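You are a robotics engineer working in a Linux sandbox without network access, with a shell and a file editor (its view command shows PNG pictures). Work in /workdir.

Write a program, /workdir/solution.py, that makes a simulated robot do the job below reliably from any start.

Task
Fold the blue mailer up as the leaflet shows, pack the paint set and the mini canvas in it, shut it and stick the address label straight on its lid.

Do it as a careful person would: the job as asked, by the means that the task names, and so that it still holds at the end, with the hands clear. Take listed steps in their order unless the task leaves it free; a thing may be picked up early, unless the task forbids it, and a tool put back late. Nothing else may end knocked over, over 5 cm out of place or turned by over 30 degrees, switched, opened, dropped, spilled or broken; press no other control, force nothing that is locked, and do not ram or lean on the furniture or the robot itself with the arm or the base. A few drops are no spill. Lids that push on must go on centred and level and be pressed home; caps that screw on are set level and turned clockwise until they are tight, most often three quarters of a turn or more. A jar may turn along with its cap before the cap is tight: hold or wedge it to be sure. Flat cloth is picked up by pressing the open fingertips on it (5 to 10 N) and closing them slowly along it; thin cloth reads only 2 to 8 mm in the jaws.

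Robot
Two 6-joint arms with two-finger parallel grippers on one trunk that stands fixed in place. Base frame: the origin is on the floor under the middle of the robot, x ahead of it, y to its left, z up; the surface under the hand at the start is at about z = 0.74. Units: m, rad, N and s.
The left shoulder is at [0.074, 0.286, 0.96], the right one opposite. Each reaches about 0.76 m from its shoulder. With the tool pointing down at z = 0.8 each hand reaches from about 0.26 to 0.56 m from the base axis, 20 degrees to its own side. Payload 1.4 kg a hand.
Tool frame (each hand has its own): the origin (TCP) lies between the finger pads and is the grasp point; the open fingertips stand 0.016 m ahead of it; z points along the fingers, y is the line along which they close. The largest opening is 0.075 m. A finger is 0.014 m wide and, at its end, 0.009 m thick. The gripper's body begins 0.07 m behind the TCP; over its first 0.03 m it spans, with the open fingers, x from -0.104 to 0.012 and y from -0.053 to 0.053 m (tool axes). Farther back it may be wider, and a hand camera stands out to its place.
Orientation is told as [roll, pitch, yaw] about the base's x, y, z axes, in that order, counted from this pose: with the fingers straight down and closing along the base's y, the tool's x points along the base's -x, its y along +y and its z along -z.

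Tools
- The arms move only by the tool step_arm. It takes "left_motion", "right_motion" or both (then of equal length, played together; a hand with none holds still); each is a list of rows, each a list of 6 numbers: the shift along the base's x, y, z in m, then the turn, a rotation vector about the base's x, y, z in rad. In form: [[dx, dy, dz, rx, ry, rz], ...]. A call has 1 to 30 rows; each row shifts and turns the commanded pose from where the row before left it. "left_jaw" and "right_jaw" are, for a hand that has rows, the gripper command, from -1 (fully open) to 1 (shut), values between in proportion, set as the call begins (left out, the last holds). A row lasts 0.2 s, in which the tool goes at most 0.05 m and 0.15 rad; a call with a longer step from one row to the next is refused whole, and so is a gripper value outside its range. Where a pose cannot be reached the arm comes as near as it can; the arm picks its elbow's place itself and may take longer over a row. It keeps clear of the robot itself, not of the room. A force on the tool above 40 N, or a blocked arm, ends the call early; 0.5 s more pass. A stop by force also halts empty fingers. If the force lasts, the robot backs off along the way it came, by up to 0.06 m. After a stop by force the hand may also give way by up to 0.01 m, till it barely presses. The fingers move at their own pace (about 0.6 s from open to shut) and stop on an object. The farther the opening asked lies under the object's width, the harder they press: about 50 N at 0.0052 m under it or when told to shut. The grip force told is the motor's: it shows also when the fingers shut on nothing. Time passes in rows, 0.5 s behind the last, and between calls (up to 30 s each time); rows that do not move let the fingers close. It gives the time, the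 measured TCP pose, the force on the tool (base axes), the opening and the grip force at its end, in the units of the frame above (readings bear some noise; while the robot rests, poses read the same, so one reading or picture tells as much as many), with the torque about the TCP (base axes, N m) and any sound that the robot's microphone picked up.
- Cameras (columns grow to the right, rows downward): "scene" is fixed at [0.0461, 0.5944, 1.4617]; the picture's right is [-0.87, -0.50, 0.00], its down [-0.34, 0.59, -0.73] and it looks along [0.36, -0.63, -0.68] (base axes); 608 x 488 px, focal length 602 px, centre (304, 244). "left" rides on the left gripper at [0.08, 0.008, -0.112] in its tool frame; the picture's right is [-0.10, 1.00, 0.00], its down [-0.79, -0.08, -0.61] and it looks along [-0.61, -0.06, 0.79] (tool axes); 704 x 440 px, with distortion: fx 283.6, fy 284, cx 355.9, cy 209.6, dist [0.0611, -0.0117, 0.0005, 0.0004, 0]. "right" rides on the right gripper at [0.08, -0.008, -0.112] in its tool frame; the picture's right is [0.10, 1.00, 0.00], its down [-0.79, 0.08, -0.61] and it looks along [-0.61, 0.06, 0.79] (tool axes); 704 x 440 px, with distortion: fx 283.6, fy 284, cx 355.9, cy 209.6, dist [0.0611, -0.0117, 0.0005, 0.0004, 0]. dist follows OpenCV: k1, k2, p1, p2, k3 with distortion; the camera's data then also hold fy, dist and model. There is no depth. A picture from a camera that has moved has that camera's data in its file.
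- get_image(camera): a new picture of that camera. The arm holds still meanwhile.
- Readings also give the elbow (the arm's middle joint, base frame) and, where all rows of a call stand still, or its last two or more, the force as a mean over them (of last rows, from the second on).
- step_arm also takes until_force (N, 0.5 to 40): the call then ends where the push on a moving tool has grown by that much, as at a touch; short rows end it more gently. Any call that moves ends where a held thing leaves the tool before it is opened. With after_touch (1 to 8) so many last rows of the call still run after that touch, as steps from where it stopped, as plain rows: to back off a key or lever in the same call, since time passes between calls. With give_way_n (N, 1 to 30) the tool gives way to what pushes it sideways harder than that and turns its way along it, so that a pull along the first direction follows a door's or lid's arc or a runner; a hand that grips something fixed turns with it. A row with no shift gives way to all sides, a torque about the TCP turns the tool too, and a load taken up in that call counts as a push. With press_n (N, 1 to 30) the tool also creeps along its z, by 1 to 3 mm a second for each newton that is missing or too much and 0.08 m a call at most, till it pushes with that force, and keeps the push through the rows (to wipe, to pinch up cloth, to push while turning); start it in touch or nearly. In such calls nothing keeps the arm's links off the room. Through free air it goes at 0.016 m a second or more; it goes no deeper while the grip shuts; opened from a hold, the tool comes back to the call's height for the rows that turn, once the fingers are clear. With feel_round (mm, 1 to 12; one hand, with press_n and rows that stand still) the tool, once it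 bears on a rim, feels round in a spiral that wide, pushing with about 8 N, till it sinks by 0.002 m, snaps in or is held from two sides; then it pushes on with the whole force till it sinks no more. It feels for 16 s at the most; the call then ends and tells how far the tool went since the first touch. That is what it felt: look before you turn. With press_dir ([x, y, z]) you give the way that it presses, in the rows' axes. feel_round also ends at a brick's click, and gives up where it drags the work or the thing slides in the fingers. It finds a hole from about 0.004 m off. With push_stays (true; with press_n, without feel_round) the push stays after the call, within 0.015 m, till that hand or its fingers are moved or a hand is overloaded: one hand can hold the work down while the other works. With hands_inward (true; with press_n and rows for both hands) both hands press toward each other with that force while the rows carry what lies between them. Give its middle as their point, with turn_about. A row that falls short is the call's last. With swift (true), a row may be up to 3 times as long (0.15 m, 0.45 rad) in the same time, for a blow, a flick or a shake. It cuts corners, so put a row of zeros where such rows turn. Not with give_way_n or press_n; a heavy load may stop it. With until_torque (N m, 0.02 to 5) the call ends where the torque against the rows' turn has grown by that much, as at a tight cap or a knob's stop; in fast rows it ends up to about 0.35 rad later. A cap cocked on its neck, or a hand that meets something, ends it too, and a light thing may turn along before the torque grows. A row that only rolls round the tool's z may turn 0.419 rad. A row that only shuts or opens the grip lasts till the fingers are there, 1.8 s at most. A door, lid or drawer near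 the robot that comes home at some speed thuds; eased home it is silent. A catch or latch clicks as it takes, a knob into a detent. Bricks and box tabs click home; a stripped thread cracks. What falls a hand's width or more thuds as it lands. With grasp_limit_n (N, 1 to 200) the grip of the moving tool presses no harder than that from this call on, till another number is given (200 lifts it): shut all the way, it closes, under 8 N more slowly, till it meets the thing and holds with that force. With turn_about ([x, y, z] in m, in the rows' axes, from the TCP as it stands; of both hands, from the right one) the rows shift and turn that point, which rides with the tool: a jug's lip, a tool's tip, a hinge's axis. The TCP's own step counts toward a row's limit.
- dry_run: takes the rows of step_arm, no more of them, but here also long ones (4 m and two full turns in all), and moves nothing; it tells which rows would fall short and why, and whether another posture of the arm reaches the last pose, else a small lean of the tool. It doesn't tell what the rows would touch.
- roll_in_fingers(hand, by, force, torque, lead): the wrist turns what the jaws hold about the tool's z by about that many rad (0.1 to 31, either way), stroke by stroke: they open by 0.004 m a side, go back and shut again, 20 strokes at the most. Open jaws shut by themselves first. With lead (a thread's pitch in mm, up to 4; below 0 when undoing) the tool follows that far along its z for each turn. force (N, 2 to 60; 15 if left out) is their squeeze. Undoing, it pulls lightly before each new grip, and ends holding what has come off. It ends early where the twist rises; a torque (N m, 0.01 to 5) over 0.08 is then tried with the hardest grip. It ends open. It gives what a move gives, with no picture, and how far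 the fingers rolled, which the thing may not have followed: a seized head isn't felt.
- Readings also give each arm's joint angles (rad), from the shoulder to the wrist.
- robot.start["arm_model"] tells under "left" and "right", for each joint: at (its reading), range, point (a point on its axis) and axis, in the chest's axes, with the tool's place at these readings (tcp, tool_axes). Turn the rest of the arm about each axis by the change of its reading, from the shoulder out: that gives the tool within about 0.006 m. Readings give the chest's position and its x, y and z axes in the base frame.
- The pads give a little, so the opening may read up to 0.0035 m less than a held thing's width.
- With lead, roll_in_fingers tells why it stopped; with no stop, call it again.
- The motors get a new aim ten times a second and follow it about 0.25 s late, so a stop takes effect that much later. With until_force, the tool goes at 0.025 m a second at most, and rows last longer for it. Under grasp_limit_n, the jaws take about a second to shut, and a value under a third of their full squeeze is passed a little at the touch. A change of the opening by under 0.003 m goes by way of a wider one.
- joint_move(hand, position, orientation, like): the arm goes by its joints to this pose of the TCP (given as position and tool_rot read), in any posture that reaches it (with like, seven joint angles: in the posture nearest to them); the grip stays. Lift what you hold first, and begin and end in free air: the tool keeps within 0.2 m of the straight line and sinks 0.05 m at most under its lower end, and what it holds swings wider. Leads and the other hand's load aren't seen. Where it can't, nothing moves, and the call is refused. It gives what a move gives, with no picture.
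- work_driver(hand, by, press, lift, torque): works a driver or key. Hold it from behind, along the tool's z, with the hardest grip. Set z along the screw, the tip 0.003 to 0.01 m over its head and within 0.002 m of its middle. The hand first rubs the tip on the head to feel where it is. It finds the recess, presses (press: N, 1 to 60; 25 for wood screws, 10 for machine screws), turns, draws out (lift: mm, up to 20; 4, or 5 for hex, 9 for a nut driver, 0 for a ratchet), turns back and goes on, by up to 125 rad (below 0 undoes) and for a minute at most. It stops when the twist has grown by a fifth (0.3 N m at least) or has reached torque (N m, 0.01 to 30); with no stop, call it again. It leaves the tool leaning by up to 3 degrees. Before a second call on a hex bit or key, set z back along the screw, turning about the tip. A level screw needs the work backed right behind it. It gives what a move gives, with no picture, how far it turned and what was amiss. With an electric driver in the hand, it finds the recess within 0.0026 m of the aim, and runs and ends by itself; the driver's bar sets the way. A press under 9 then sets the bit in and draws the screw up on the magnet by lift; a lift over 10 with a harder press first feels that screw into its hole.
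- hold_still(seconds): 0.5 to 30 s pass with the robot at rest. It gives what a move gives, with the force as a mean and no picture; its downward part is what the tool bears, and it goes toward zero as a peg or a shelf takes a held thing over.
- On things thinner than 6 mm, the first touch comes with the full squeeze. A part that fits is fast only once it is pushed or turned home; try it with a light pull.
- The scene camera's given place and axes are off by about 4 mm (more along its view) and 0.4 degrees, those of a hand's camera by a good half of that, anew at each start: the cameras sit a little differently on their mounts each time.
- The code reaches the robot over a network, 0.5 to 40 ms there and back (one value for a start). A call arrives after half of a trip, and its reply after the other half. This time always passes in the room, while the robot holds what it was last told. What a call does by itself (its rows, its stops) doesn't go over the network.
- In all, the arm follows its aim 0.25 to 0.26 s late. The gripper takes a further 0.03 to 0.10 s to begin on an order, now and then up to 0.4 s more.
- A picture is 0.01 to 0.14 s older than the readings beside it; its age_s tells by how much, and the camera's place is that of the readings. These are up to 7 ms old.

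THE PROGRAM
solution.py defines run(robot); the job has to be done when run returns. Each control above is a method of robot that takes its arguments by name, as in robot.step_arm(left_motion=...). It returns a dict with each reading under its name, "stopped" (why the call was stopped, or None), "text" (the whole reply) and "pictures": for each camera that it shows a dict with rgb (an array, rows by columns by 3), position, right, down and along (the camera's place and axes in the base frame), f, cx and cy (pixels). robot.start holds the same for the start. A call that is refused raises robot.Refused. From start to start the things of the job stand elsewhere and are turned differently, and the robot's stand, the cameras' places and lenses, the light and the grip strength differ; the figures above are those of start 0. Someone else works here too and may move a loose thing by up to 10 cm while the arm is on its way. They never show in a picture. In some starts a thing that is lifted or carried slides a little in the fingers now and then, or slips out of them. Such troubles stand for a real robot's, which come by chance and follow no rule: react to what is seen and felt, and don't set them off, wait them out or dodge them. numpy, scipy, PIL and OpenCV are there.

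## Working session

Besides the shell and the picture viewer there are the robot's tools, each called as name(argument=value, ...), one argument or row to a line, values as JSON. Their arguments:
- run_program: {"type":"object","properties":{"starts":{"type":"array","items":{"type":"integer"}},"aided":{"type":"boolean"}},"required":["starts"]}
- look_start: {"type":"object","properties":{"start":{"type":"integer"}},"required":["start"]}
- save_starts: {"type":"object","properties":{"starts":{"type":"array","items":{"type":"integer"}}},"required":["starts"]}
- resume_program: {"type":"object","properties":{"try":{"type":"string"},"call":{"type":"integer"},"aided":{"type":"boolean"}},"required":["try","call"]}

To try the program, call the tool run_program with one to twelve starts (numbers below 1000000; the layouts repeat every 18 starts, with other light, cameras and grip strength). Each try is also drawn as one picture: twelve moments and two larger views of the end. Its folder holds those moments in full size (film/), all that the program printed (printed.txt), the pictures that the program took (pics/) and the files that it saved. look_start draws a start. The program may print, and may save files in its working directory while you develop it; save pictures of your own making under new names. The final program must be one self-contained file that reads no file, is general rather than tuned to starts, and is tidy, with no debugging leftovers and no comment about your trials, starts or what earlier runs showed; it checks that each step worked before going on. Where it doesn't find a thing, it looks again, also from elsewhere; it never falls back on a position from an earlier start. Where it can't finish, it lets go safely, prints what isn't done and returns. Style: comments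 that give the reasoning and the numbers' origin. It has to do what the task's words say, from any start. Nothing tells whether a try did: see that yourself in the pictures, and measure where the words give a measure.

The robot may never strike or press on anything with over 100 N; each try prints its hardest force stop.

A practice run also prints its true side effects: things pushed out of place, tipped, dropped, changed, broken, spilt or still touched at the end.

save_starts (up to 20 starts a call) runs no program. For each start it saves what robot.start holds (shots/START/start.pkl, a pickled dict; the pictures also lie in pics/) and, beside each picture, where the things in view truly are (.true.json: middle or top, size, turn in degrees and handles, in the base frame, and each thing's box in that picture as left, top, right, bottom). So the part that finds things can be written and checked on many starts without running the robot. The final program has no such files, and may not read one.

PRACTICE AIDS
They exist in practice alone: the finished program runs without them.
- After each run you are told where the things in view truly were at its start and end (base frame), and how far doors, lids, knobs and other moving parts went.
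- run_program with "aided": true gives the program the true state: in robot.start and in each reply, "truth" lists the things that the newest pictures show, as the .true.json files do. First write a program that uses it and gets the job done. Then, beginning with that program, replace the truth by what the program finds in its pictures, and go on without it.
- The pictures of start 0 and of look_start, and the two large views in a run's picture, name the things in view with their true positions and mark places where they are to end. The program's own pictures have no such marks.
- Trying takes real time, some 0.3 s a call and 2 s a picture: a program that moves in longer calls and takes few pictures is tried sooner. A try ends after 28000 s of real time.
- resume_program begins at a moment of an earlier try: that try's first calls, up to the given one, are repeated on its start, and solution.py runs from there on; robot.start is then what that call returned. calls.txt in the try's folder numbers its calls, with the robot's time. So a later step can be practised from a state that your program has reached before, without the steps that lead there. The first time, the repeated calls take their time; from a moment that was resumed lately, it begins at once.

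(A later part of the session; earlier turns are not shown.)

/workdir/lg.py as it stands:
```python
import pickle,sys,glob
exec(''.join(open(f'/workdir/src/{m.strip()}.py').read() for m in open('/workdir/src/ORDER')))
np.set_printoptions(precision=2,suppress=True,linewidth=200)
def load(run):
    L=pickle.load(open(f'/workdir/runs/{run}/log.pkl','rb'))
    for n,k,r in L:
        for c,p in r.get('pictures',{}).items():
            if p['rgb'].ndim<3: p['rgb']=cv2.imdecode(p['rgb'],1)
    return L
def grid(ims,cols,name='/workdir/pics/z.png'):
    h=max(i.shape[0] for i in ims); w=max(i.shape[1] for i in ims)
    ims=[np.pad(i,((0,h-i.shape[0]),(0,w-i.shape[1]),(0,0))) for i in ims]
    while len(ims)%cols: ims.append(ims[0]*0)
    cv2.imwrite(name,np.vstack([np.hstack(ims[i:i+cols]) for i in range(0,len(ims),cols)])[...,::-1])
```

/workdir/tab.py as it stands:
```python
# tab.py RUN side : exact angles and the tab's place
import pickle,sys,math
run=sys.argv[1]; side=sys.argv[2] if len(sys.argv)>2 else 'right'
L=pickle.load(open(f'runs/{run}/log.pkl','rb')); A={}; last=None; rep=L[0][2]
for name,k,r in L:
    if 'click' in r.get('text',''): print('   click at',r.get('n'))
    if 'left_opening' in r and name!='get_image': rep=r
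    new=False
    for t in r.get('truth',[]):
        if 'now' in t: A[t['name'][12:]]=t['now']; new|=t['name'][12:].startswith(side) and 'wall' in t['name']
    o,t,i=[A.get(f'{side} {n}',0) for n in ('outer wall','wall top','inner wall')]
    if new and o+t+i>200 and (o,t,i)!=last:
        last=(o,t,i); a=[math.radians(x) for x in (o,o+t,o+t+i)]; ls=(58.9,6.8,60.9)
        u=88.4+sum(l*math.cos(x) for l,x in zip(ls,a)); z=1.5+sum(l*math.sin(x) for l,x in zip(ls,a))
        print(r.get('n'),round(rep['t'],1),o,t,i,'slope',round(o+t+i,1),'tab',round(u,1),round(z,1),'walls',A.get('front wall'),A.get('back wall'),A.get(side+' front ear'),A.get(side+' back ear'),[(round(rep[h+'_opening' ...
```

```bash
cd /workdir; sed -i 's/grep -v "^ t /grep -v "^ File\\|^ ~\\|^ try\\|^ b.do\\|^ step, \\|^ raise\\|^ t /' g; TO='mark f' ./g 083 d 46 47 49 52 | grep -v "look \[\|^station"; ./g 083 f 41 42
```

```text
=== 46
== mark d 490
-- roll a side wall over right (26, -1, 0) (('floor', 28, 15), (20, 27), 60)
!! stopped in row 1 (left hand):  at 40 N 
-- roll a side wall over left (26, 1, 0) (('floor', -28, 15), (160, 27), 120)
!! the left hand can't reach [ 0.33 -0.01 0.86]
 look riw=35 row=28 [0.368, -0.12] 97 
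-- roll a side wall over left (26, 1, 0) ('outer', -1), -118, 0), (0, 0), 90)
 clamp [81.7 26.1 34.6] [-3. -3. 5.] 8.5 21 rbe=90 rfe=90 riw=110 row=90 rwt=70 [0.352, -0.152] 83 1 
 drag [82.1 29.7 28.3] [ 2. 1. 26.] 9.0 23 riw=100 rwt=81 [0.352, -0.152] 83 1 click
 look l=-54 [0.352, -0.152] 83 
 pressed [87.3 14.4 59.6] [ 2. 1. 18.] 0.0 44 riw=87 rwt=92 [0.352, -0.152] 83 2 
-- roll a side wall over right (26, -1, 0) (('floor', 28, -5), (-20, 27), -20)
 look liw=38 low=30 [0.352, -0.152] 83 
 clamp [-83.7 26.3 31.6] [ 1. -0. 3.] 8.8 30 lbe=90 lfe=90 liw=110 low=90 lwt=71 [0.353, -0.149] 83 1 
!! stopped in row 5 (right hand):  at 42 N 
 look liw=86 lwt=93 [0.353, -0.149] 83 click
-- roll a side wall over right (26, -1, 0) (15, (0, 0), 135)
 clamp [-85.1 26.4 31.3] [0. 0. 2.] 8.5 36 [0.369, -0.121] 68 
!! stopped in row 5 (right hand):  at 50 N 
-- roll a side wall over right (26, -1, 0) (15, (0, 0), 135)
 clamp [-84.5 25.9 31.2] [ 1. -1. 1.] 9.0 33 [0.399, -0.093] 68 
 drag [-87.6 31. 24.1] [-2. -4. 37.] 9.1 32 [0.399, -0.093] 68 
 clamp [-85.1 26. 29.3] [ 1. -1. -0.] 8.9 38 liw=88 [0.399, -0.095] 68 
 drag [-88.4 30.5 22. ] [-2. -0. 33.] 8.9 38 [0.399, -0.094] 68 
 clamp [-84.5 25.7 29.7] [ 1. -1. -0.] 8.6 39 [0.401, -0.094] 69 
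 drag [-87.7 30.1 22.8] [-2. 0. 32.] 8.6 38 [0.401, -0.094] 68 1 
 look lwt=91 [0.402, -0.095] 69 
 pressed [-86.9 13.2 62.1] [-0. -0. 19.] 0.0 44 liw=86 lwt=94 [0.402, -0.095] 69 
-- roll a side wall over right (26, -1, 0) (-15, (0, 0), 90)
 clamp [-85.5 24.9 32.7] [-0. 0. 2.] 8.9 33 [0.374, -0.072] 84 
 drag [-87.7 29.9 25.8] [-1. -3. 36.] 9.0 33 [0.374, -0.072] 84 
 clamp [-85.2 24.4 30.8] [-0. -0. -0.] 8.8 36 [0.376, -0.072] 84 
 drag [-87.7 29.2 23.6] [-0. -5. 32.] 8.8 36 [0.376, -0.072] 84 
 clamp [-84.9 24.9 30.4] [-0. -0. -0.] 8.7 34 liw=87 [0.376, -0.072] 84 
 drag [-87.7 29.3 23.3] [-1. -2. 31.] 8.7 34 [0.376, -0.072] 84 1 
 look l=-56 [0.377, -0.059] 86 
 pressed [-87.7 11.7 62.3] [ 1. -1. 18.] 0.0 44 [0.377, -0.059] 86 
<run_path>.Trouble: it didn't work to roll a side wall over

=== 47
== mark d 545
-- roll a side wall over right (26, -1, 0) (('floor', 43, -20), (0, 27), -20)
 look liw=36 low=30 [0.347, -0.059] 96 
 clamp [-83.4 26.6 30.6] [ 1. -0. 2.] 8.4 33 lbe=90 lfe=90 liw=111 low=90 lwt=69 [0.349, -0.056] 96 
 drag [-85.1 31.9 23.7] [-1. -3. 36.] 8.4 34 liw=109 lwt=71 [0.349, -0.056] 96 
 clamp [-83.9 27.7 28.1] [-0. -1. -0.] 8.2 41 liw=111 lwt=69 [0.349, -0.058] 96 
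 drag [-85.9 32.3 21.2] [ 0. 1. 31.] 8.2 41 [0.349, -0.058] 96 
 clamp [-84.7 25.3 29.2] [-0. 1. 0.] 8.3 37 [0.351, -0.058] 96 1 
 drag [-85.5 28.2 18.5] [-0. -2. 27.] 8.3 37 [0.351, -0.058] 96 
 look lbe=87 lfe=86 liw=66 low=52 lwt=42 [0.349, -0.055] 95 
-- roll a side wall over right (26, -1, 0) ('outer', 1), 118, 0), (0, 0), 90)
 clamp [-83.6 26.4 31.4] [ 2. -2. 4.] 8.2 35 lbe=90 lfe=90 liw=111 low=90 lwt=69 [0.352, -0.023] 82 
 drag [-86.1 32.1 24.2] [-4. -1. 37.] 8.3 35 [0.352, -0.023] 81 1 
 clamp [-84.9 25.6 29.2] [ 0. -1. -0.] 8.4 38 l=-55 [0.354, -0.027] 81 1 
 drag [-86.9 28.3 18.2] [-2. -3. 26.] 8.4 38 [0.354, -0.027] 81 
 clamp [-84.9 26. 29.1] [-0. -0. -0.] 8.6 37 [0.354, -0.026] 81 
 drag [-85.9 27.2 18.4] [-1. 0. 27.] 8.6 37 [0.353, -0.026] 81 
 look liw=83 low=83 lwt=48 [0.349, -0.048] 81 8 
 look lbe=87 l=-57 rbe=83 riw=38 rlw=95 [0.327, -0.236] 91 
 look riw=40 [0.342, -0.164] 105 
-- roll a side wall over right (26, -1, 0) ('outer', 1), 118, 0), (0, 0), 90)
 clamp [-93.3 26.7 36. ] [-0. -0. 16.] 8.5 18 bw=82 fw=89 lbe=80 lfe=86 liw=112 low=52 [0.336, -0.161] 107 55 
!! stopped in row 5 (right hand):  at 48 N 
 look bw=86 liw=53 low=39 lwt=15 l=-53 [0.314, -0.121] 110 
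 look rbe=86 [0.332, -0.135] 88 
-- roll a side wall over left (26, 1, 0) (('floor', -43, -5), (200, 27), 180)
 look low=41 row=26 [0.333, -0.135] 88 
 clamp [81.9 24.6 33.3] [-0. -0. 5.] 9.1 9 rbe=90 rfe=90 riw=110 row=90 rwt=70 [0.335, -0.14] 89 1 
 drag [82. 27.3 19.5] [ 1. -1. 17.] 9.2 15 riw=99 rwt=81 [0.334, -0.139] 89 1 click
 pressed [87.1 14.1 60.3] [-3. -3. 20.] 0.1 45 riw=87 rwt=93 [0.334, -0.138] 89 1 
-- roll a side wall over right (26, -1, 0) (-15, (0, 0), 0)
 clamp [-84.4 26.6 32.1] [-0. -0. 2.] 8.6 0 fw=87 lbe=82 liw=58 lwt=19 riw=84 [0.382, 0.018] 92 53 
 drag [-83.8 26.3 10.4] [-1. 0. 2.] 8.6 0 [0.382, 0.018] 92 53 
 clamp [-84.7 25.4 29. ] [ 0. 0. -2.] 7.2 0 [0.382, 0.018] 92 53 
 drag [-84.8 26.5 10.6] [-1. 3. 2.] 7.2 0 tf=21 [0.382, 0.018] 92 53 
 clamp [-84.6 26.2 30.2] [-0. 0. -2.] 6.5 0 [0.382, 0.018] 92 53 
 drag [-84.8 27. 10.9] [0. 0. 2.] 6.5 0 [0.382, 0.018] 92 53 
 look low=48 rwt=95 [0.379, 0.021] 92 53 
-- roll a side wall over right (26, -1, 0) (-15, (0, 0), 45)
 clamp [-83.3 24. 32.7] [ 1. -2. 4.] 8.0 24 bw=85 fw=91 lbe=90 lfe=90 liw=121 low=90 lwt=58 l=-90 [0.361, 0.023] 92 2 
 drag [-84.4 26.8 24.3] [-2. -2. 29.] 8.3 25 liw=119 lwt=60 l=-92 [0.361, 0.023] 92 1 
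 clamp [-84.5 26.1 28.8] [ 0. -1. -0.] 8.3 30 liw=121 lwt=58 l=-85 [0.364, 0.021] 92 7 
 drag [-84.7 26.2 21. ] [ 0. -4. 21.] 8.3 31 l=-87 [0.364, 0.021] 92 4 
 clamp [-84.7 25.7 30.5] [-1. 1. -0.] 8.3 32 l=-83 [0.367, 0.021] 92 9 
 drag [-85.6 26.8 22.1] [-1. -4. 24.] 8.1 33 l=-85 [0.367, 0.021] 92 7 
 look lbe=87 lfe=88 liw=87 low=75 lwt=34 l=-62 [0.38, 0.006] 90 18 
<run_path>.Trouble: it didn't work to roll a side wall over

=== 49
== mark d 483
-- roll a side wall over right (26, -1, 0) (('floor', 43, -5), (-20, 27), -20)
 clamp [-81.6 26.6 33.3] [-1. 1. 5.] 9.1 15 lbe=90 lfe=90 liw=110 low=90 lwt=70 [0.406, 0.057] 84 1 
 drag [-81.2 29. 21.7] [-0. -1. 19.] 9.2 17 liw=99 lwt=82 [0.406, 0.057] 84 1 click
 pressed [-86. 13.5 60.4] [ 1. -2. 20.] 0.0 42 liw=88 lwt=91 [0.408, 0.062] 84 
 look l=-56 [0.425, -0.012] 106 
-- roll a side wall over left (26, 1, 0) (('floor', -28, -20), (180, 27), 180)
 look row=26 [0.425, -0.012] 106 
 clamp [83.8 27.2 30.6] [-1. -1. 2.] 9.1 16 rbe=90 rfe=90 riw=123 row=90 rwt=54 [0.425, -0.013] 106 
 drag [84.2 29.1 18.9] [ 0. -2. 17.] 9.1 16 riw=120 rwt=60 [0.425, -0.013] 106 1 
 clamp [85.3 26.5 29.3] [0. 0. 0.] 8.3 24 [0.427, -0.01] 106 
 drag [85.4 26.9 18. ] [-1. -5. 16.] 8.3 24 [0.427, -0.01] 106 
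 clamp [85.3 26.4 28.8] [-2. -3. 0.] 8.3 28 [0.427, -0.01] 106 
 drag [87.2 27.3 17.1] [ 4. 3. 14.] 8.3 29 [0.426, -0.009] 106 
 look rbe=85 rfe=87 riw=112 row=54 rwt=7 [0.423, 0.009] 107 24 
 look rbe=79 row=32 rwt=4 tf=22 [0.271, 0.38] 93 49 
=== 52
== mark d 513
-- roll a side wall over right (26, -1, 0) (('floor', 43, 15), (20, 18), 60)
 look liw=37 [0.434, -0.055] 98 
 clamp [-81.6 26.8 31.4] [-1. 1. 4.] 12 32 lbe=90 lfe=90 liw=101 low=90 lwt=72 [0.434, -0.054] 98 
 drag [-83.9 29.4 23.3] [-1. -1. 26.] 9.5 17 liw=86 lwt=95 [0.434, -0.053] 98 1 click
 pressed [-85.3 15.8 59.7] [ 1. -5. 17.] 0.2 41 [0.434, -0.053] 98 1 
-- roll a side wall over left (26, 1, 0) (('floor', -28, -20), (180, 27), 180)
 look row=27 [0.434, -0.053] 99 
 clamp [79.6 25.9 35.1] [1. 0. 6.] 14.7 45 rbe=90 rfe=90 riw=85 row=90 rwt=81 [0.435, -0.056] 99 
 drag [81.9 28.9 27.6] [ 3. -1. 29.] 13.5 40 riw=90 rwt=78 [0.435, -0.056] 99 
 clamp [84.4 25.9 29.5] [-2. -2. 0.] 8.4 35 riw=110 rwt=70 [0.435, -0.053] 99 
 drag [85.3 26.7 24.7] [ 1. -4. 25.] 8.4 35 [0.435, -0.053] 99 
 clamp [86. 27.9 28.7] [-3. -3. -0.] 8.8 22 [0.433, -0.051] 99 1 
 drag [85.4 27.4 20.4] [ 2. -2. 17.] 8.8 23 [0.435, -0.052] 99 
 look rbe=87 rfe=87 riw=70 row=70 rwt=48 [0.432, -0.04] 99 11 
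 look l=-54 [0.433, -0.011] 107 
-- roll a side wall over left (26, 1, 0) (-15, (0, 0), 0)
 clamp [87.4 27.9 32.6] [2. 1. 6.] 6.8 0 rbe=80 rfe=82 riw=57 row=28 rwt=69 [0.439, -0.062] 105 27 
 drag [91.8 29. 22. ] [ 5. -3. 22.] 6.3 0 riw=114 row=34 [0.437, -0.056] 105 34 
 clamp [87.8 26.9 29.7] [-3. -3. -1.] 8.6 0 riw=76 row=8 rwt=38 [0.439, -0.084] 102 
 drag [86.8 25.5 10.5] [3. 2. 2.] 8.6 0 riw=66 row=15 [0.441, -0.094] 102 
 clamp [85.7 25.5 28.7] [-3. -3. -2.] 7.0 0 row=17 rwt=36 [0.442, -0.097] 102 
 drag [85.8 25.1 9.4] [1. 1. 3.] 7.0 0 [0.442, -0.097] 102 
aside paint set [ 0.45 -0.31] right (1, 12) [ 0.56 -0.48]
 find paint set [0.457, -0.311, 0.749] 2.0 0 True [-196.65 26. 0. ]
 find paint set [0.565, -0.477, 0.749] 90 0 True [-380.21 -48.34 0. ]
<run_path>.Trouble: there is no room to roll a side wall over

=== 41
== mark f 632
station [0.35 0.07] -57 [22.24] 31.293
 look rlw=82 [0.345, 0.064] -59 
-- bend the tuck flap left (-25, -1, 15) ((1, -35), (0, 15), 225)
 tuck [-26.7 135.8 59.3] [5. 2. 1.] 2.2 52 l=-93 tf=130 [0.344, 0.064] -59 
 look l=-60 tf=77 [0.343, 0.065] -59 
== mark g 656
-- pack the paint set right (-1, 0) None
 find paint set [0.453, -0.285, 0.749] 134 0 True [356.66 -85.97 0. ]
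 find paint set [0.345, 0.065, 0.752] -60 0 True packed [1.03 1.71 0. ]
 look [0.344, 0.066] -59 
-- pack the canvas right (-1, -12) None
 find canvas [0.548, -0.344, 0.748] -30 0 True [456.51 -36.3 0. ]
 find canvas [0.347, 0.067, 0.769] 121 0 True packed [0.69 3.09 0. ]
 look [0.345, 0.066] -59 
== mark h 683
station [0.31 0.04] -118 [22.92] 34.878
 look rlw=79 [0.299, 0.032] -119 
-- shut the lid right (25, -1, 15) ((-1, 0), (180, 28), 315) {'front': 87, 'back': 86, "('wing', 1)": 79, "('wing', -1)": 88, 'tuck': 77, 'lid': -60}
 over [ 23.9 -7.9 123.6] [-0. 7. 18.] 75 0 bw=91 l=18 tf=76 [0.299, 0.032] -119 
 tuck 50 [ 25.2 5.1 110.1] [6. 3. 0.] 49.7 6 l=3 tf=124 [0.289, 0.037] -122 
 tuck 44 [ 26.3 -4.7 106.2] [-0. 2. 1.] 44.2 4 l=-3 tf=129 [0.274, 0.045] -123 
 tuck 38 [ 25.6 -10.1 100.2] [-5. 2. 1.] 38.5 6 l=-0 tf=137 [0.267, 0.048] -121 
 tuck 33 [26.1 -9.5 99.2] [-5. 1. 0.] 33.6 2 l=2 tf=144 [0.266, 0.047] -119 1 
 tuck 33 [ 25.7 -14.5 91.1] [1. 0. 4.] 33.2 2 l=12 [0.266, 0.047] -119 1 
 tuck 35 [ 25.5 -17.9 76.7] [ 3. -0. 3.] 38.4 1 l=22 rlw=80 tf=138 [0.266, 0.046] -119 2 
 tuck 35 [ 26.6 -15.4 82.8] [ 7. -1. 1.] 34.7 2 l=-2 tf=144 [0.262, 0.049] -120 2 
 tuck 75 [ 26. -37.8 81.9] [-3. 1. -0.] 74.5 0 tf=86 [0.26, 0.05] -121 3 
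 home 0 [ 21.8 -37.1 70.6] [ 1. -1. 19.] 74.7 1 l=6 tf=91 [0.26, 0.051] -122 1 
 home 10 [ 24.4 -36.6 65.8] [ 0. -1. 27.] 74.6 1 tf=96 [0.26, 0.051] -121 
 home 20 [ 27.4 -36.4 61.6] [-0. -2. 35.] 74.7 2 tf=98 [0.26, 0.051] -121 1 
 look l=-2 tf=86 [0.258, 0.052] -123 13 
=== 42
== mark f 624
-- bend the tuck flap left (25, 1, -15) ((-1, -35), (180, 15), 90)
 tuck [ 27.4 138.4 54.4] [1. 3. 3.] 2.1 56 bw=85 l=-95 tf=131 [0.396, -0.058] 104 
 look l=-59 tf=78 [0.396, -0.058] 104 
== mark g 639
-- pack the paint set right (1, 0) None
 find paint set [0.491, -0.375, 0.749] 37 0 True [-330.57 -15.49 0. ]
!! the paint set has been moved
 look [0.396, -0.058] 104 
-- pack the paint set right (1, -12) None
 find paint set [0.491, -0.375, 0.749] 37 0 True [-330.57 -15.49 0. ]
 find paint set [0.393, -0.058, 0.752] 104 0 True packed [0.73 2.91 0. ]
 look [0.396, -0.058] 104 
-- pack the canvas right (1, 12) None
 find canvas [0.35, -0.358, 0.748] -158 0 True [-279.96 117.21 0. ]
!! the canvas has been moved
 look [0.396, -0.058] 104 
-- pack the canvas right (-1, 12) None
 find canvas [0.35, -0.358, 0.748] -158 0 True [-279.96 117.21 0. ]
 find canvas [0.394, -0.054, 0.769] 103 0 True packed [4.37 0.97 0. ]
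 look fw=86 [0.395, -0.059] 103 
== mark h 678
station [ 0.38 -0.06] 118 [23.89] 27.414
 look [0.384, -0.06] 118 
-- shut the lid left (25, -1, 15) ((-1, 25), (180, 28), 45) {'front': 86, 'back': 85, "('wing', 1)": 88, "('wing', -1)": 88, 'tuck': 77, 'lid': -59}
 over [ 25.1 -5.9 123.1] [-2. 5. 17.] 75.1 0 bw=91 l=17 tf=75 [0.384, -0.06] 118 
 tuck 50 [ 25.3 10.6 111.6] [8. 8. 9.] 53.5 8 l=4 tf=116 [0.386, -0.059] 116 
 tuck 44 [ 26.4 8.1 106.8] [-1. 3. 6.] 45.7 22 l=-3 tf=124 [0.395, -0.055] 113 
 tuck 38 [ 25.7 4.6 103.7] [4. 4. 2.] 45.2 29 l=2 tf=126 [0.398, -0.053] 114 
 tuck 33 [ 24.8 -1.8 101.9] [7. 3. 1.] 43.8 30 tf=128 [0.405, -0.049] 116 
 tuck 33 [ 24.6 -10.7 88.2] [-7. -2. -1.] 30.4 4 l=13 tf=148 [0.414, -0.041] 118 
 tuck 35 [ 25. -15. 77.2] [8. 4. 0.] 33.2 4 l=23 tf=145 [0.415, -0.04] 118 1 
 tuck 35 [ 26.5 -15. 81.9] [ 3. 1. -1.] 32.9 4 l=-3 [0.423, -0.035] 118 
 tuck 75 [ 24.7 -36.6 84.9] [ 6. 2. -1.] 74.9 0 tf=86 [0.424, -0.035] 118 
 home 0 [ 24.6 -38. 71.5] [ 4. 1. 15.] 74.9 0 l=2 tf=90 [0.424, -0.035] 118 
 home 10 [ 27.3 -37.5 66. ] [ 0. -0. 28.] 75 1 tf=92 [0.424, -0.035] 118 
!! stopped in row 2 (left hand):  at 40 N 
 look l=1 tf=86 [0.424, -0.035] 118 
-- shut the lid left (25, -1, 15) ((-1, -25), (145, 28), 90) {'front': 86, 'back': 85, "('wing', 1)": 88, "('wing', -1)": 88, 'tuck': 86, 'lid': 1}
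!! left hand out of reach, approached as far as the arm can: row 4 (row 4: the arm would meet the other arm; short by 0.005 m and 0.035 rad)
 look [0.424, -0.035] 118 
== mark i 736
```

```bash
cd /workdir; sed -i "s/^        print(r.get('n'),round(rep\['t'\],1),o,t,i,/        print(r.get('n'),o,t,i,/" tab.py; for a in "49 right" "38 right" "44 left" "41 right" "47 left"; do echo == $a; python3 tab.py 083_start$a | cut -c1-130 | sed 's/(0.0, 0), //; s/walls//' | head -${N:-26}; done; cat pv.py
```

```text
== 49 right
== 38 right
495 89.5 51.7 63.3 slope 204.5 tab 28.2 39.4  84.7 88.9 89.4 89.4 [(30.0, 1), (0.0, 44)]
496 87.0 51.8 62.8 slope 201.6 tab 29.7 42.4  84.7 88.8 88.9 89.1 [(31.7, 0), (0.0, 44)]
497 87.2 51.8 62.4 slope 201.4 tab 29.4 42.6  84.7 88.8 88.9 89.1 [(31.7, 0), (0.0, 44)]
498 81.8 52.8 71.5 slope 206.1 tab 37.3 37.8  84.8 88.5 88.0 88.5 [(24.2, 0), (0.0, 44)]
499 85.1 50.1 88.0 slope 223.2 tab 44.2 23.3  84.9 88.5 88.6 88.9 [(17.8, 3), (0.0, 44)]
500 88.2 68.4 90.3 slope 246.9 tab 60.1 7.1  84.9 88.5 89.1 89.2 [(17.5, 2), (0.0, 44)]
501 88.2 68.4 90.2 slope 246.8 tab 60.0 7.1  84.9 88.5 89.1 89.2 [(17.5, 2), (0.0, 44)]
503 88.3 68.4 91.9 slope 248.6 tab 61.7 6.4  84.9 88.5 89.2 89.3 [(17.3, 1), (0.0, 44)]
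504 88.7 69.1 95.8 slope 253.6 tab 66.2 4.5  84.9 88.5 89.2 89.3 [(17.3, 1), (0.0, 44)]
505 90.0 70.1 110.0 slope 270.1 tab 82.1 1.8  84.9 88.5 89.5 89.5 [(8.5, 31), (0.0, 44)]
507 90.0 70.4 109.7 slope 270.1 tab 82.1 1.8  84.9 88.5 89.5 89.5 [(8.6, 31), (0.0, 44)]
509 89.1 64.4 103.9 slope 257.4 tab 70.0 4.0  84.9 88.5 89.3 89.3 [(15.7, 2), (0.0, 44)]
510 89.3 65.6 105.1 slope 260.0 tab 72.4 3.3  84.9 88.5 89.3 89.4 [(15.9, 1), (0.0, 44)]
511 90.1 67.5 112.5 slope 270.1 tab 82.1 2.1  84.9 88.5 89.5 89.5 [(8.4, 37), (0.0, 44)]
515 89.5 63.1 108.8 slope 261.4 tab 73.8 3.3  84.9 88.5 89.4 89.4 [(15.1, 1), (0.0, 44)]
516 89.5 63.0 108.4 slope 260.9 tab 73.3 3.4  84.9 88.5 89.4 89.4 [(15.5, 1), (0.0, 44)]
517 90.2 65.2 114.7 slope 270.1 tab 82.1 2.3  84.9 88.5 89.7 89.6 [(8.2, 38), (0.0, 44)]
521 89.7 61.6 109.8 slope 261.1 tab 73.3 3.5  84.9 88.5 89.4 89.4 [(15.7, 1), (0.0, 44)]
522 87.2 54.7 94.7 slope 236.6 tab 52.4 13.7  84.9 88.4 88.9 89.1 [(49.7, 0), (0.0, 44)]
542 86.8 44.1 76.1 slope 207.0 tab 33.0 37.8  84.9 87.7 88.9 89.0 [(32.3, 1), (0.7, 0)]
543 78.1 45.3 77.1 slope 200.5 tab 39.8 43.5  84.9 87.6 87.3 87.9 [(32.3, 0), (0.7, 0)]
544 77.9 45.2 77.1 slope 200.2 tab 39.9 43.8  84.7 87.6 87.3 87.9 [(32.3, 0), (0.7, 0)]
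545 83.5 29.1 102.8 slope 215.4 tab 42.8 31.0  85.1 87.5 88.3 88.6 [(21.6, 5), (0.7, 0)]
546 84.7 41.8 94.8 slope 221.3 tab 44.0 25.4  85.1 87.5 88.5 88.8 [(20.1, 1), (0.7, 0)]
547 86.1 43.4 99.0 slope 228.5 tab 47.7 19.9  85.2 87.5 88.8 88.9 [(17.5, 3), (0.7, 0)]
548 86.1 43.4 98.9 slope 228.4 tab 47.6 20.0  85.2 87.5 88.8 88.9 [(17.5, 2), (0.7, 0)]
== 44 left
536 88.2 56.9 57.4 slope 202.5 tab 28.4 41.0  88.7 88.4 89.2 89.2 [(0.0, 44), (32.0, 1)]
537 88.1 57.1 57.0 slope 202.2 tab 28.4 41.2  88.7 88.4 89.2 89.2 [(0.0, 44), (32.0, 1)]
538 87.6 57.2 56.9 slope 201.7 tab 28.7 41.8  88.7 88.4 89.2 89.2 [(0.0, 44), (32.0, 0)]
539 82.4 58.3 69.8 slope 210.5 tab 38.5 33.3  88.7 88.4 88.6 88.6 [(0.0, 44), (21.2, 2)]
540 83.3 60.6 69.5 slope 213.4 tab 38.9 30.5  88.7 88.4 88.7 88.7 [(0.0, 43), (20.3, 2)]
541 84.7 61.3 73.9 slope 219.9 tab 41.5 24.9  88.7 88.4 88.9 88.8 [(0.0, 44), (17.8, 3)]
542 84.6 61.4 73.3 slope 219.3 tab 41.2 25.4  88.7 88.4 88.9 88.8 [(0.0, 44), (17.8, 4)]
543 85.3 64.0 73.3 slope 222.6 tab 42.6 22.5  88.7 88.4 88.9 88.9 [(0.0, 43), (17.4, 2)]
544 88.5 82.5 77.6 slope 248.6 tab 61.0 4.7  88.7 88.3 89.3 89.3 [(0.0, 44), (17.5, 1)]
545 88.5 83.0 77.4 slope 248.9 tab 61.3 4.6  88.7 88.3 89.3 89.3 [(0.0, 44), (17.6, 2)]
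546 88.5 82.9 77.4 slope 248.8 tab 61.2 4.6  88.7 88.3 89.3 89.3 [(0.0, 44), (17.6, 2)]
548 88.9 87.7 77.1 slope 253.7 tab 65.7 2.3  88.7 88.3 89.3 89.3 [(0.0, 44), (17.6, 0)]
549 90.0 69.5 110.6 slope 270.1 tab 82.1 1.9  88.7 88.3 89.5 89.5 [(0.0, 44), (8.3, 38)]
551 90.0 69.5 110.5 slope 270.0 tab 82.0 1.9  88.7 88.3 89.5 89.5 [(0.0, 44), (8.3, 39)]
553 89.6 70.2 102.8 slope 262.6 tab 74.6 2.4  88.7 88.3 89.4 89.4 [(0.0, 44), (16.0, 1)]
554 89.3 70.1 102.3 slope 261.7 tab 74.0 2.5  88.7 88.3 89.4 89.4 [(0.0, 44), (16.0, 0)]
555 90.0 69.1 110.9 slope 270.0 tab 82.0 1.9  88.7 88.3 89.5 89.5 [(0.0, 43), (8.7, 24)]
557 90.4 69.3 110.8 slope 270.5 tab 82.1 1.9  88.7 88.3 89.8 89.8 [(0.0, 44), (8.7, 24)]
558 90.3 69.3 110.8 slope 270.4 tab 82.1 1.9  88.7 88.3 89.8 89.8 [(0.0, 44), (8.7, 24)]
559 89.6 68.7 104.6 slope 262.9 tab 75.0 2.5  88.7 88.3 89.4 89.4 [(0.0, 44), (16.1, 1)]
560 89.4 68.8 103.6 slope 261.8 tab 74.0 2.6  88.7 88.3 89.4 89.4 [(0.0, 44), (16.2, 1)]
561 90.0 69.3 110.8 slope 270.1 tab 82.1 1.9  88.6 88.3 89.5 89.5 [(0.0, 44), (8.6, 30)]
563 90.3 69.3 110.7 slope 270.3 tab 82.0 1.9  88.6 88.3 89.7 89.7 [(0.0, 44), (8.6, 30)]
565 89.5 69.4 104.2 slope 263.1 tab 75.3 2.4  88.6 88.2 89.4 89.4 [(0.0, 44), (15.7, 1)]
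566 85.7 58.5 81.9 slope 226.1 tab 45.1 20.3  88.6 88.1 89.0 88.9 [(0.0, 44), (50.0, 0)]
567 83.5 53.5 78.9 slope 215.9 tab 40.8 28.9  88.6 88.1 88.7 88.7 [(0.0, 43), (50.1, 1)]
== 41 right
555 89.1 59.9 56.8 slope 205.8 tab 28.7 37.4  86.6 88.0 89.3 89.3 [(0.1, 41), (31.6, 1)]
556 88.9 60.1 56.8 slope 205.8 tab 28.9 37.4  86.6 88.0 89.3 89.3 [(0.1, 41), (31.6, 1)]
557 88.2 60.4 56.8 slope 205.4 tab 29.4 37.8  86.6 88.0 89.2 89.2 [(0.1, 39), (31.6, 0)]
558 84.1 58.7 73.6 slope 216.4 tab 40.0 28.1  86.7 87.7 88.6 88.7 [(0.1, 40), (23.9, 5)]
559 84.8 58.1 78.4 slope 221.3 tab 42.6 24.1  86.7 87.7 88.7 88.8 [(0.1, 40), (21.4, 3)]
561 84.8 58.2 78.3 slope 221.3 tab 42.6 24.1  86.7 87.7 88.7 88.8 [(0.1, 40), (21.3, 3)]
562 85.8 63.6 76.7 slope 226.1 tab 44.6 19.8  86.7 87.7 88.8 88.9 [(0.1, 40), (20.4, 1)]
563 86.6 63.3 82.4 slope 232.3 tab 48.8 15.5  86.7 87.7 89.0 89.0 [(0.1, 40), (17.6, 4)]
565 86.9 65.2 82.2 slope 234.3 tab 50.0 14.0  86.7 87.7 89.0 89.1 [(0.1, 40), (17.6, 2)]
566 88.5 78.9 83.0 slope 250.4 tab 62.9 4.5  86.7 87.7 89.2 89.3 [(0.1, 40), (17.4, 1)]
567 88.7 79.0 82.8 slope 250.5 tab 62.8 4.4  86.7 87.7 89.3 89.3 [(0.1, 40), (17.1, 2)]
569 88.7 78.9 82.8 slope 250.4 tab 62.7 4.5  86.7 87.7 89.3 89.3 [(0.1, 40), (17.1, 2)]
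570 88.9 84.1 82.3 slope 255.3 tab 67.3 2.3  86.7 87.7 89.3 89.3 [(0.1, 40), (17.4, 2)]
571 90.0 69.5 110.5 slope 270.0 tab 82.0 1.9  86.7 87.6 89.5 89.5 [(0.1, 40), (9.1, 9)]
   click at 573
573 89.6 83.9 96.6 slope 270.1 tab 82.2 0.3  86.7 87.6 89.4 89.4 [(0.1, 40), (9.1, 10)]
575 89.5 83.3 95.9 slope 268.7 tab 80.8 0.4  86.7 87.6 89.4 89.4 [(0.1, 40), (50.5, 0)]
580 90.4 92.9 86.4 slope 269.7 tab 80.9 -0.9  86.7 87.6 89.9 89.9 [(0.1, 40), (0.1, 40)]
582 89.5 92.9 86.4 slope 268.8 tab 80.8 -0.8  86.7 87.6 89.4 89.4 [(0.1, 40), (0.1, 40)]
   click at 621
636 89.6 93.7 86.8 slope 270.1 tab 82.1 -0.9  86.7 87.6 89.4 89.4 [(0.0, 40), (8.7, 30)]
638 89.5 92.7 86.6 slope 268.8 tab 80.8 -0.7  86.7 87.6 89.4 89.4 [(0.0, 40), (29.8, 0)]
644 90.4 92.7 86.6 slope 269.7 tab 80.9 -0.9  86.7 87.6 90.0 90.0 [(0.0, 40), (0.0, 33)]
654 89.5 92.6 86.7 slope 268.8 tab 80.8 -0.7  86.7 86.5 89.4 90.0 [(29.9, 0), (0.0, 33)]
686 89.6 93.6 86.9 slope 270.1 tab 82.1 -0.9  86.7 86.5 89.4 89.4 [(29.9, 0), (8.7, 36)]
688 89.5 92.6 86.7 slope 268.8 tab 80.8 -0.7  86.7 86.5 89.4 89.4 [(29.9, 0), (29.6, 0)]
== 47 left
568 88.8 65.0 59.0 slope 212.8 tab 32.3 30.4  86.1 88.1 89.3 89.3 [(0.0, 45), (32.2, 1)]
569 88.0 65.5 58.9 slope 212.4 tab 33.0 30.8  86.1 88.1 89.1 89.2 [(0.0, 44), (32.2, 1)]
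570 86.8 65.8 58.9 slope 211.5 tab 33.7 31.6  86.1 88.1 89.0 89.1 [(0.0, 44), (32.2, 1)]
571 86.4 62.1 82.1 slope 230.6 tab 47.6 16.8  86.1 88.0 88.9 89.0 [(0.0, 45), (20.1, 4)]
572 86.5 65.7 78.5 slope 230.7 tab 47.4 16.3  86.1 88.0 88.9 89.0 [(0.0, 45), (20.9, 2)]
573 87.8 63.5 91.2 slope 242.5 tab 56.6 9.6  86.2 87.9 89.1 89.2 [(0.0, 44), (16.3, 4)]
574 88.0 65.3 91.4 slope 244.7 tab 58.4 8.4  86.2 87.9 89.1 89.2 [(0.0, 45), (15.6, 3)]
575 86.2 61.4 81.5 slope 229.1 tab 46.7 17.9  86.2 87.9 88.9 89.0 [(0.0, 44), (20.7, 2)]
576 88.7 75.3 90.2 slope 254.2 tab 66.6 3.7  86.2 87.9 89.2 89.3 [(0.0, 45), (16.1, 2)]
577 88.9 76.5 90.8 slope 256.2 tab 68.4 3.0  86.2 87.9 89.3 89.3 [(0.0, 44), (17.4, 1)]
578 90.0 69.0 111.0 slope 270.0 tab 82.1 1.9  86.2 87.8 89.5 89.5 [(0.0, 45), (8.4, 33)]
580 90.3 71.2 108.9 slope 270.4 tab 82.1 1.7  86.2 87.8 89.8 89.8 [(0.0, 44), (8.4, 34)]
582 89.8 69.7 108.7 slope 268.2 tab 80.3 1.9  86.2 87.8 89.4 89.4 [(0.0, 44), (15.7, 0)]
584 90.0 69.2 110.9 slope 270.1 tab 82.1 1.9  86.2 87.8 89.5 89.5 [(0.0, 44), (8.2, 41)]
586 90.3 69.2 110.8 slope 270.3 tab 82.0 1.9  86.2 87.8 89.8 89.8 [(0.0, 45), (8.2, 41)]
588 89.7 65.9 104.2 slope 259.8 tab 71.7 3.3  86.2 87.8 89.4 89.4 [(0.0, 44), (15.6, 1)]
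589 89.3 67.9 103.4 slope 260.6 tab 72.9 2.9  86.2 87.8 89.3 89.4 [(0.0, 45), (15.5, 1)]
590 90.0 69.6 110.4 slope 270.0 tab 82.0 1.9  86.2 87.8 89.5 89.5 [(0.0, 44), (8.3, 37)]
592 90.3 69.7 110.3 slope 270.3 tab 82.0 1.8  86.2 87.8 89.8 89.8 [(0.0, 44), (8.3, 37)]
594 89.7 66.9 105.7 slope 262.3 tab 74.3 2.7  86.2 87.8 89.4 89.4 [(0.0, 44), (15.2, 1)]
595 87.3 60.2 90.7 slope 238.2 tab 53.3 12.2  86.2 87.8 89.0 89.1 [(0.0, 45), (50.3, 0)]
615 89.2 50.0 77.0 slope 216.2 tab 34.9 28.9  86.2 87.1 89.3 89.3 [(0.0, 31), (29.5, 1)]
616 79.8 42.1 83.2 slope 205.1 tab 40.1 39.4  86.2 87.0 87.9 88.0 [(0.0, 31), (31.9, 1)]
617 79.8 42.4 82.7 slope 204.9 tab 40.0 39.6  86.1 87.0 87.9 88.0 [(0.0, 31), (31.9, 1)]
618 83.9 39.1 94.4 slope 217.4 tab 42.6 28.8  86.2 87.0 88.5 88.6 [(0.0, 30), (23.6, 3)]
619 85.5 39.2 100.1 slope 224.8 tab 45.9 22.9  86.3 87.1 88.8 88.8 [(0.0, 31), (19.8, 4)]
exec(open('lg.py').read())
# pv.py run idx... : pictures counted from the end (negative) 
L=load(sys.argv[1]); P=[(r['n'],c,p['rgb']) for n,k,r in L[1:] for c,p in r.get('pictures',{}).items()]
ims=[P[int(i)][2] for i in sys.argv[2:]]; print([P[int(i)][:2] for i in sys.argv[2:]]); grid(ims,2)Traceback (most recent call last):
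  File "/workdir/tab.py", line 4, in <module>
    L=pickle.load(open(f'runs/{run}/log.pkl','rb')); A={}; last=None; rep=L[0][2]
                  ~~~~^^^^^^^^^^^^^^^^^^^^^^^^^^^^
FileNotFoundError: [Errno 2] No such file or directory: 'runs/083_start49/log.pkl'
```

```bash
cd /workdir && ls && wc -l src/*.py x.py e53.py && cat b g
```

```text
b
body.py
build.py
cal0.py
cal3.py
dr.py
draw.py
e20.py
e21.py
e22.py
e23.py
e24.py
e25.py
e26.py
e27.py
e28.py
e29.py
e30.py
e31.py
e32.py
e33.py
e34.py
e35.py
e36.py
e37.py
e38.py
e39.py
e40.py
e41.py
e42.py
e43.py
e44.py
e45.py
e46.py
e47.py
e48.py
e49.py
e50.py
e51.py
e52.py
e53.py
f
fix_003_start0.pkl
fix_003_start7.pkl
fs.py
g
geo0.py
guard.py
hit.py
lg.py
maps.py
mock.py
o
old
pics
pv.py
r1.py
r2.py
r3.py
r4.py
r5.py
r6.py
r7.py
r8.py
reach.py
replay.py
rooms
runs
rv.py
s7.py
shots
solution.py
src
st.py
start0
stiff.py
stops.py
sv.py
t1.py
t10.py
t11.py
t12.py
t13.py
t14.py
t15.py
t2.py
t3.py
t4.py
t5.py
t6.py
t7.py
t7all.sh
t7all.txt
t8.py
t9.py
tab.py
tr.py
ts.py
util.py
x.py
x_old.py
z.png
   218 src/arm.py
   288 src/bench.py
   146 src/blank.py
    46 src/dev.py
   521 src/fold.py
    92 src/hand.py
   184 src/kin.py
   136 src/mailer.py
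   249 src/pack.py
   271 src/plan.py
    80 src/see.py
   106 src/survey.py
    92 src/things.py
    79 x.py
    28 e53.py
  2536 total
#!/bin/bash
# b eN [run mark]
e=$1; shift; cat x.py $e.py > /tmp/exp.py; python3 build.py /tmp/exp.py "$@"
#!/bin/bash
# g NNN FROM starts...: log from a mark on
n=$1; m=$2; shift; shift
for s in "$@"; do echo "=== $s"; sed -n "/mark $m /,/${TO:-Traceback}/p" runs/${n}_start$s/out.txt | sed -E 's/np.float64//g; s/(\.[0-9]{3})[0-9]{5,}/\1/g; s/  */ /g; s/the force on the tool passed its limit//; s/\(the readings are.*//; s/heard: //; s/\(\(\(/(/; s/(-?[0-9]{2,3})\.0( |$)/\1\2/g' | grep -v "^ File\|^ ~\|^ try\|^ b.do\|^ step, \|^ raise\|^ t \|^ stop \|^Trace" | cut -c1-${W:-150}; done
```

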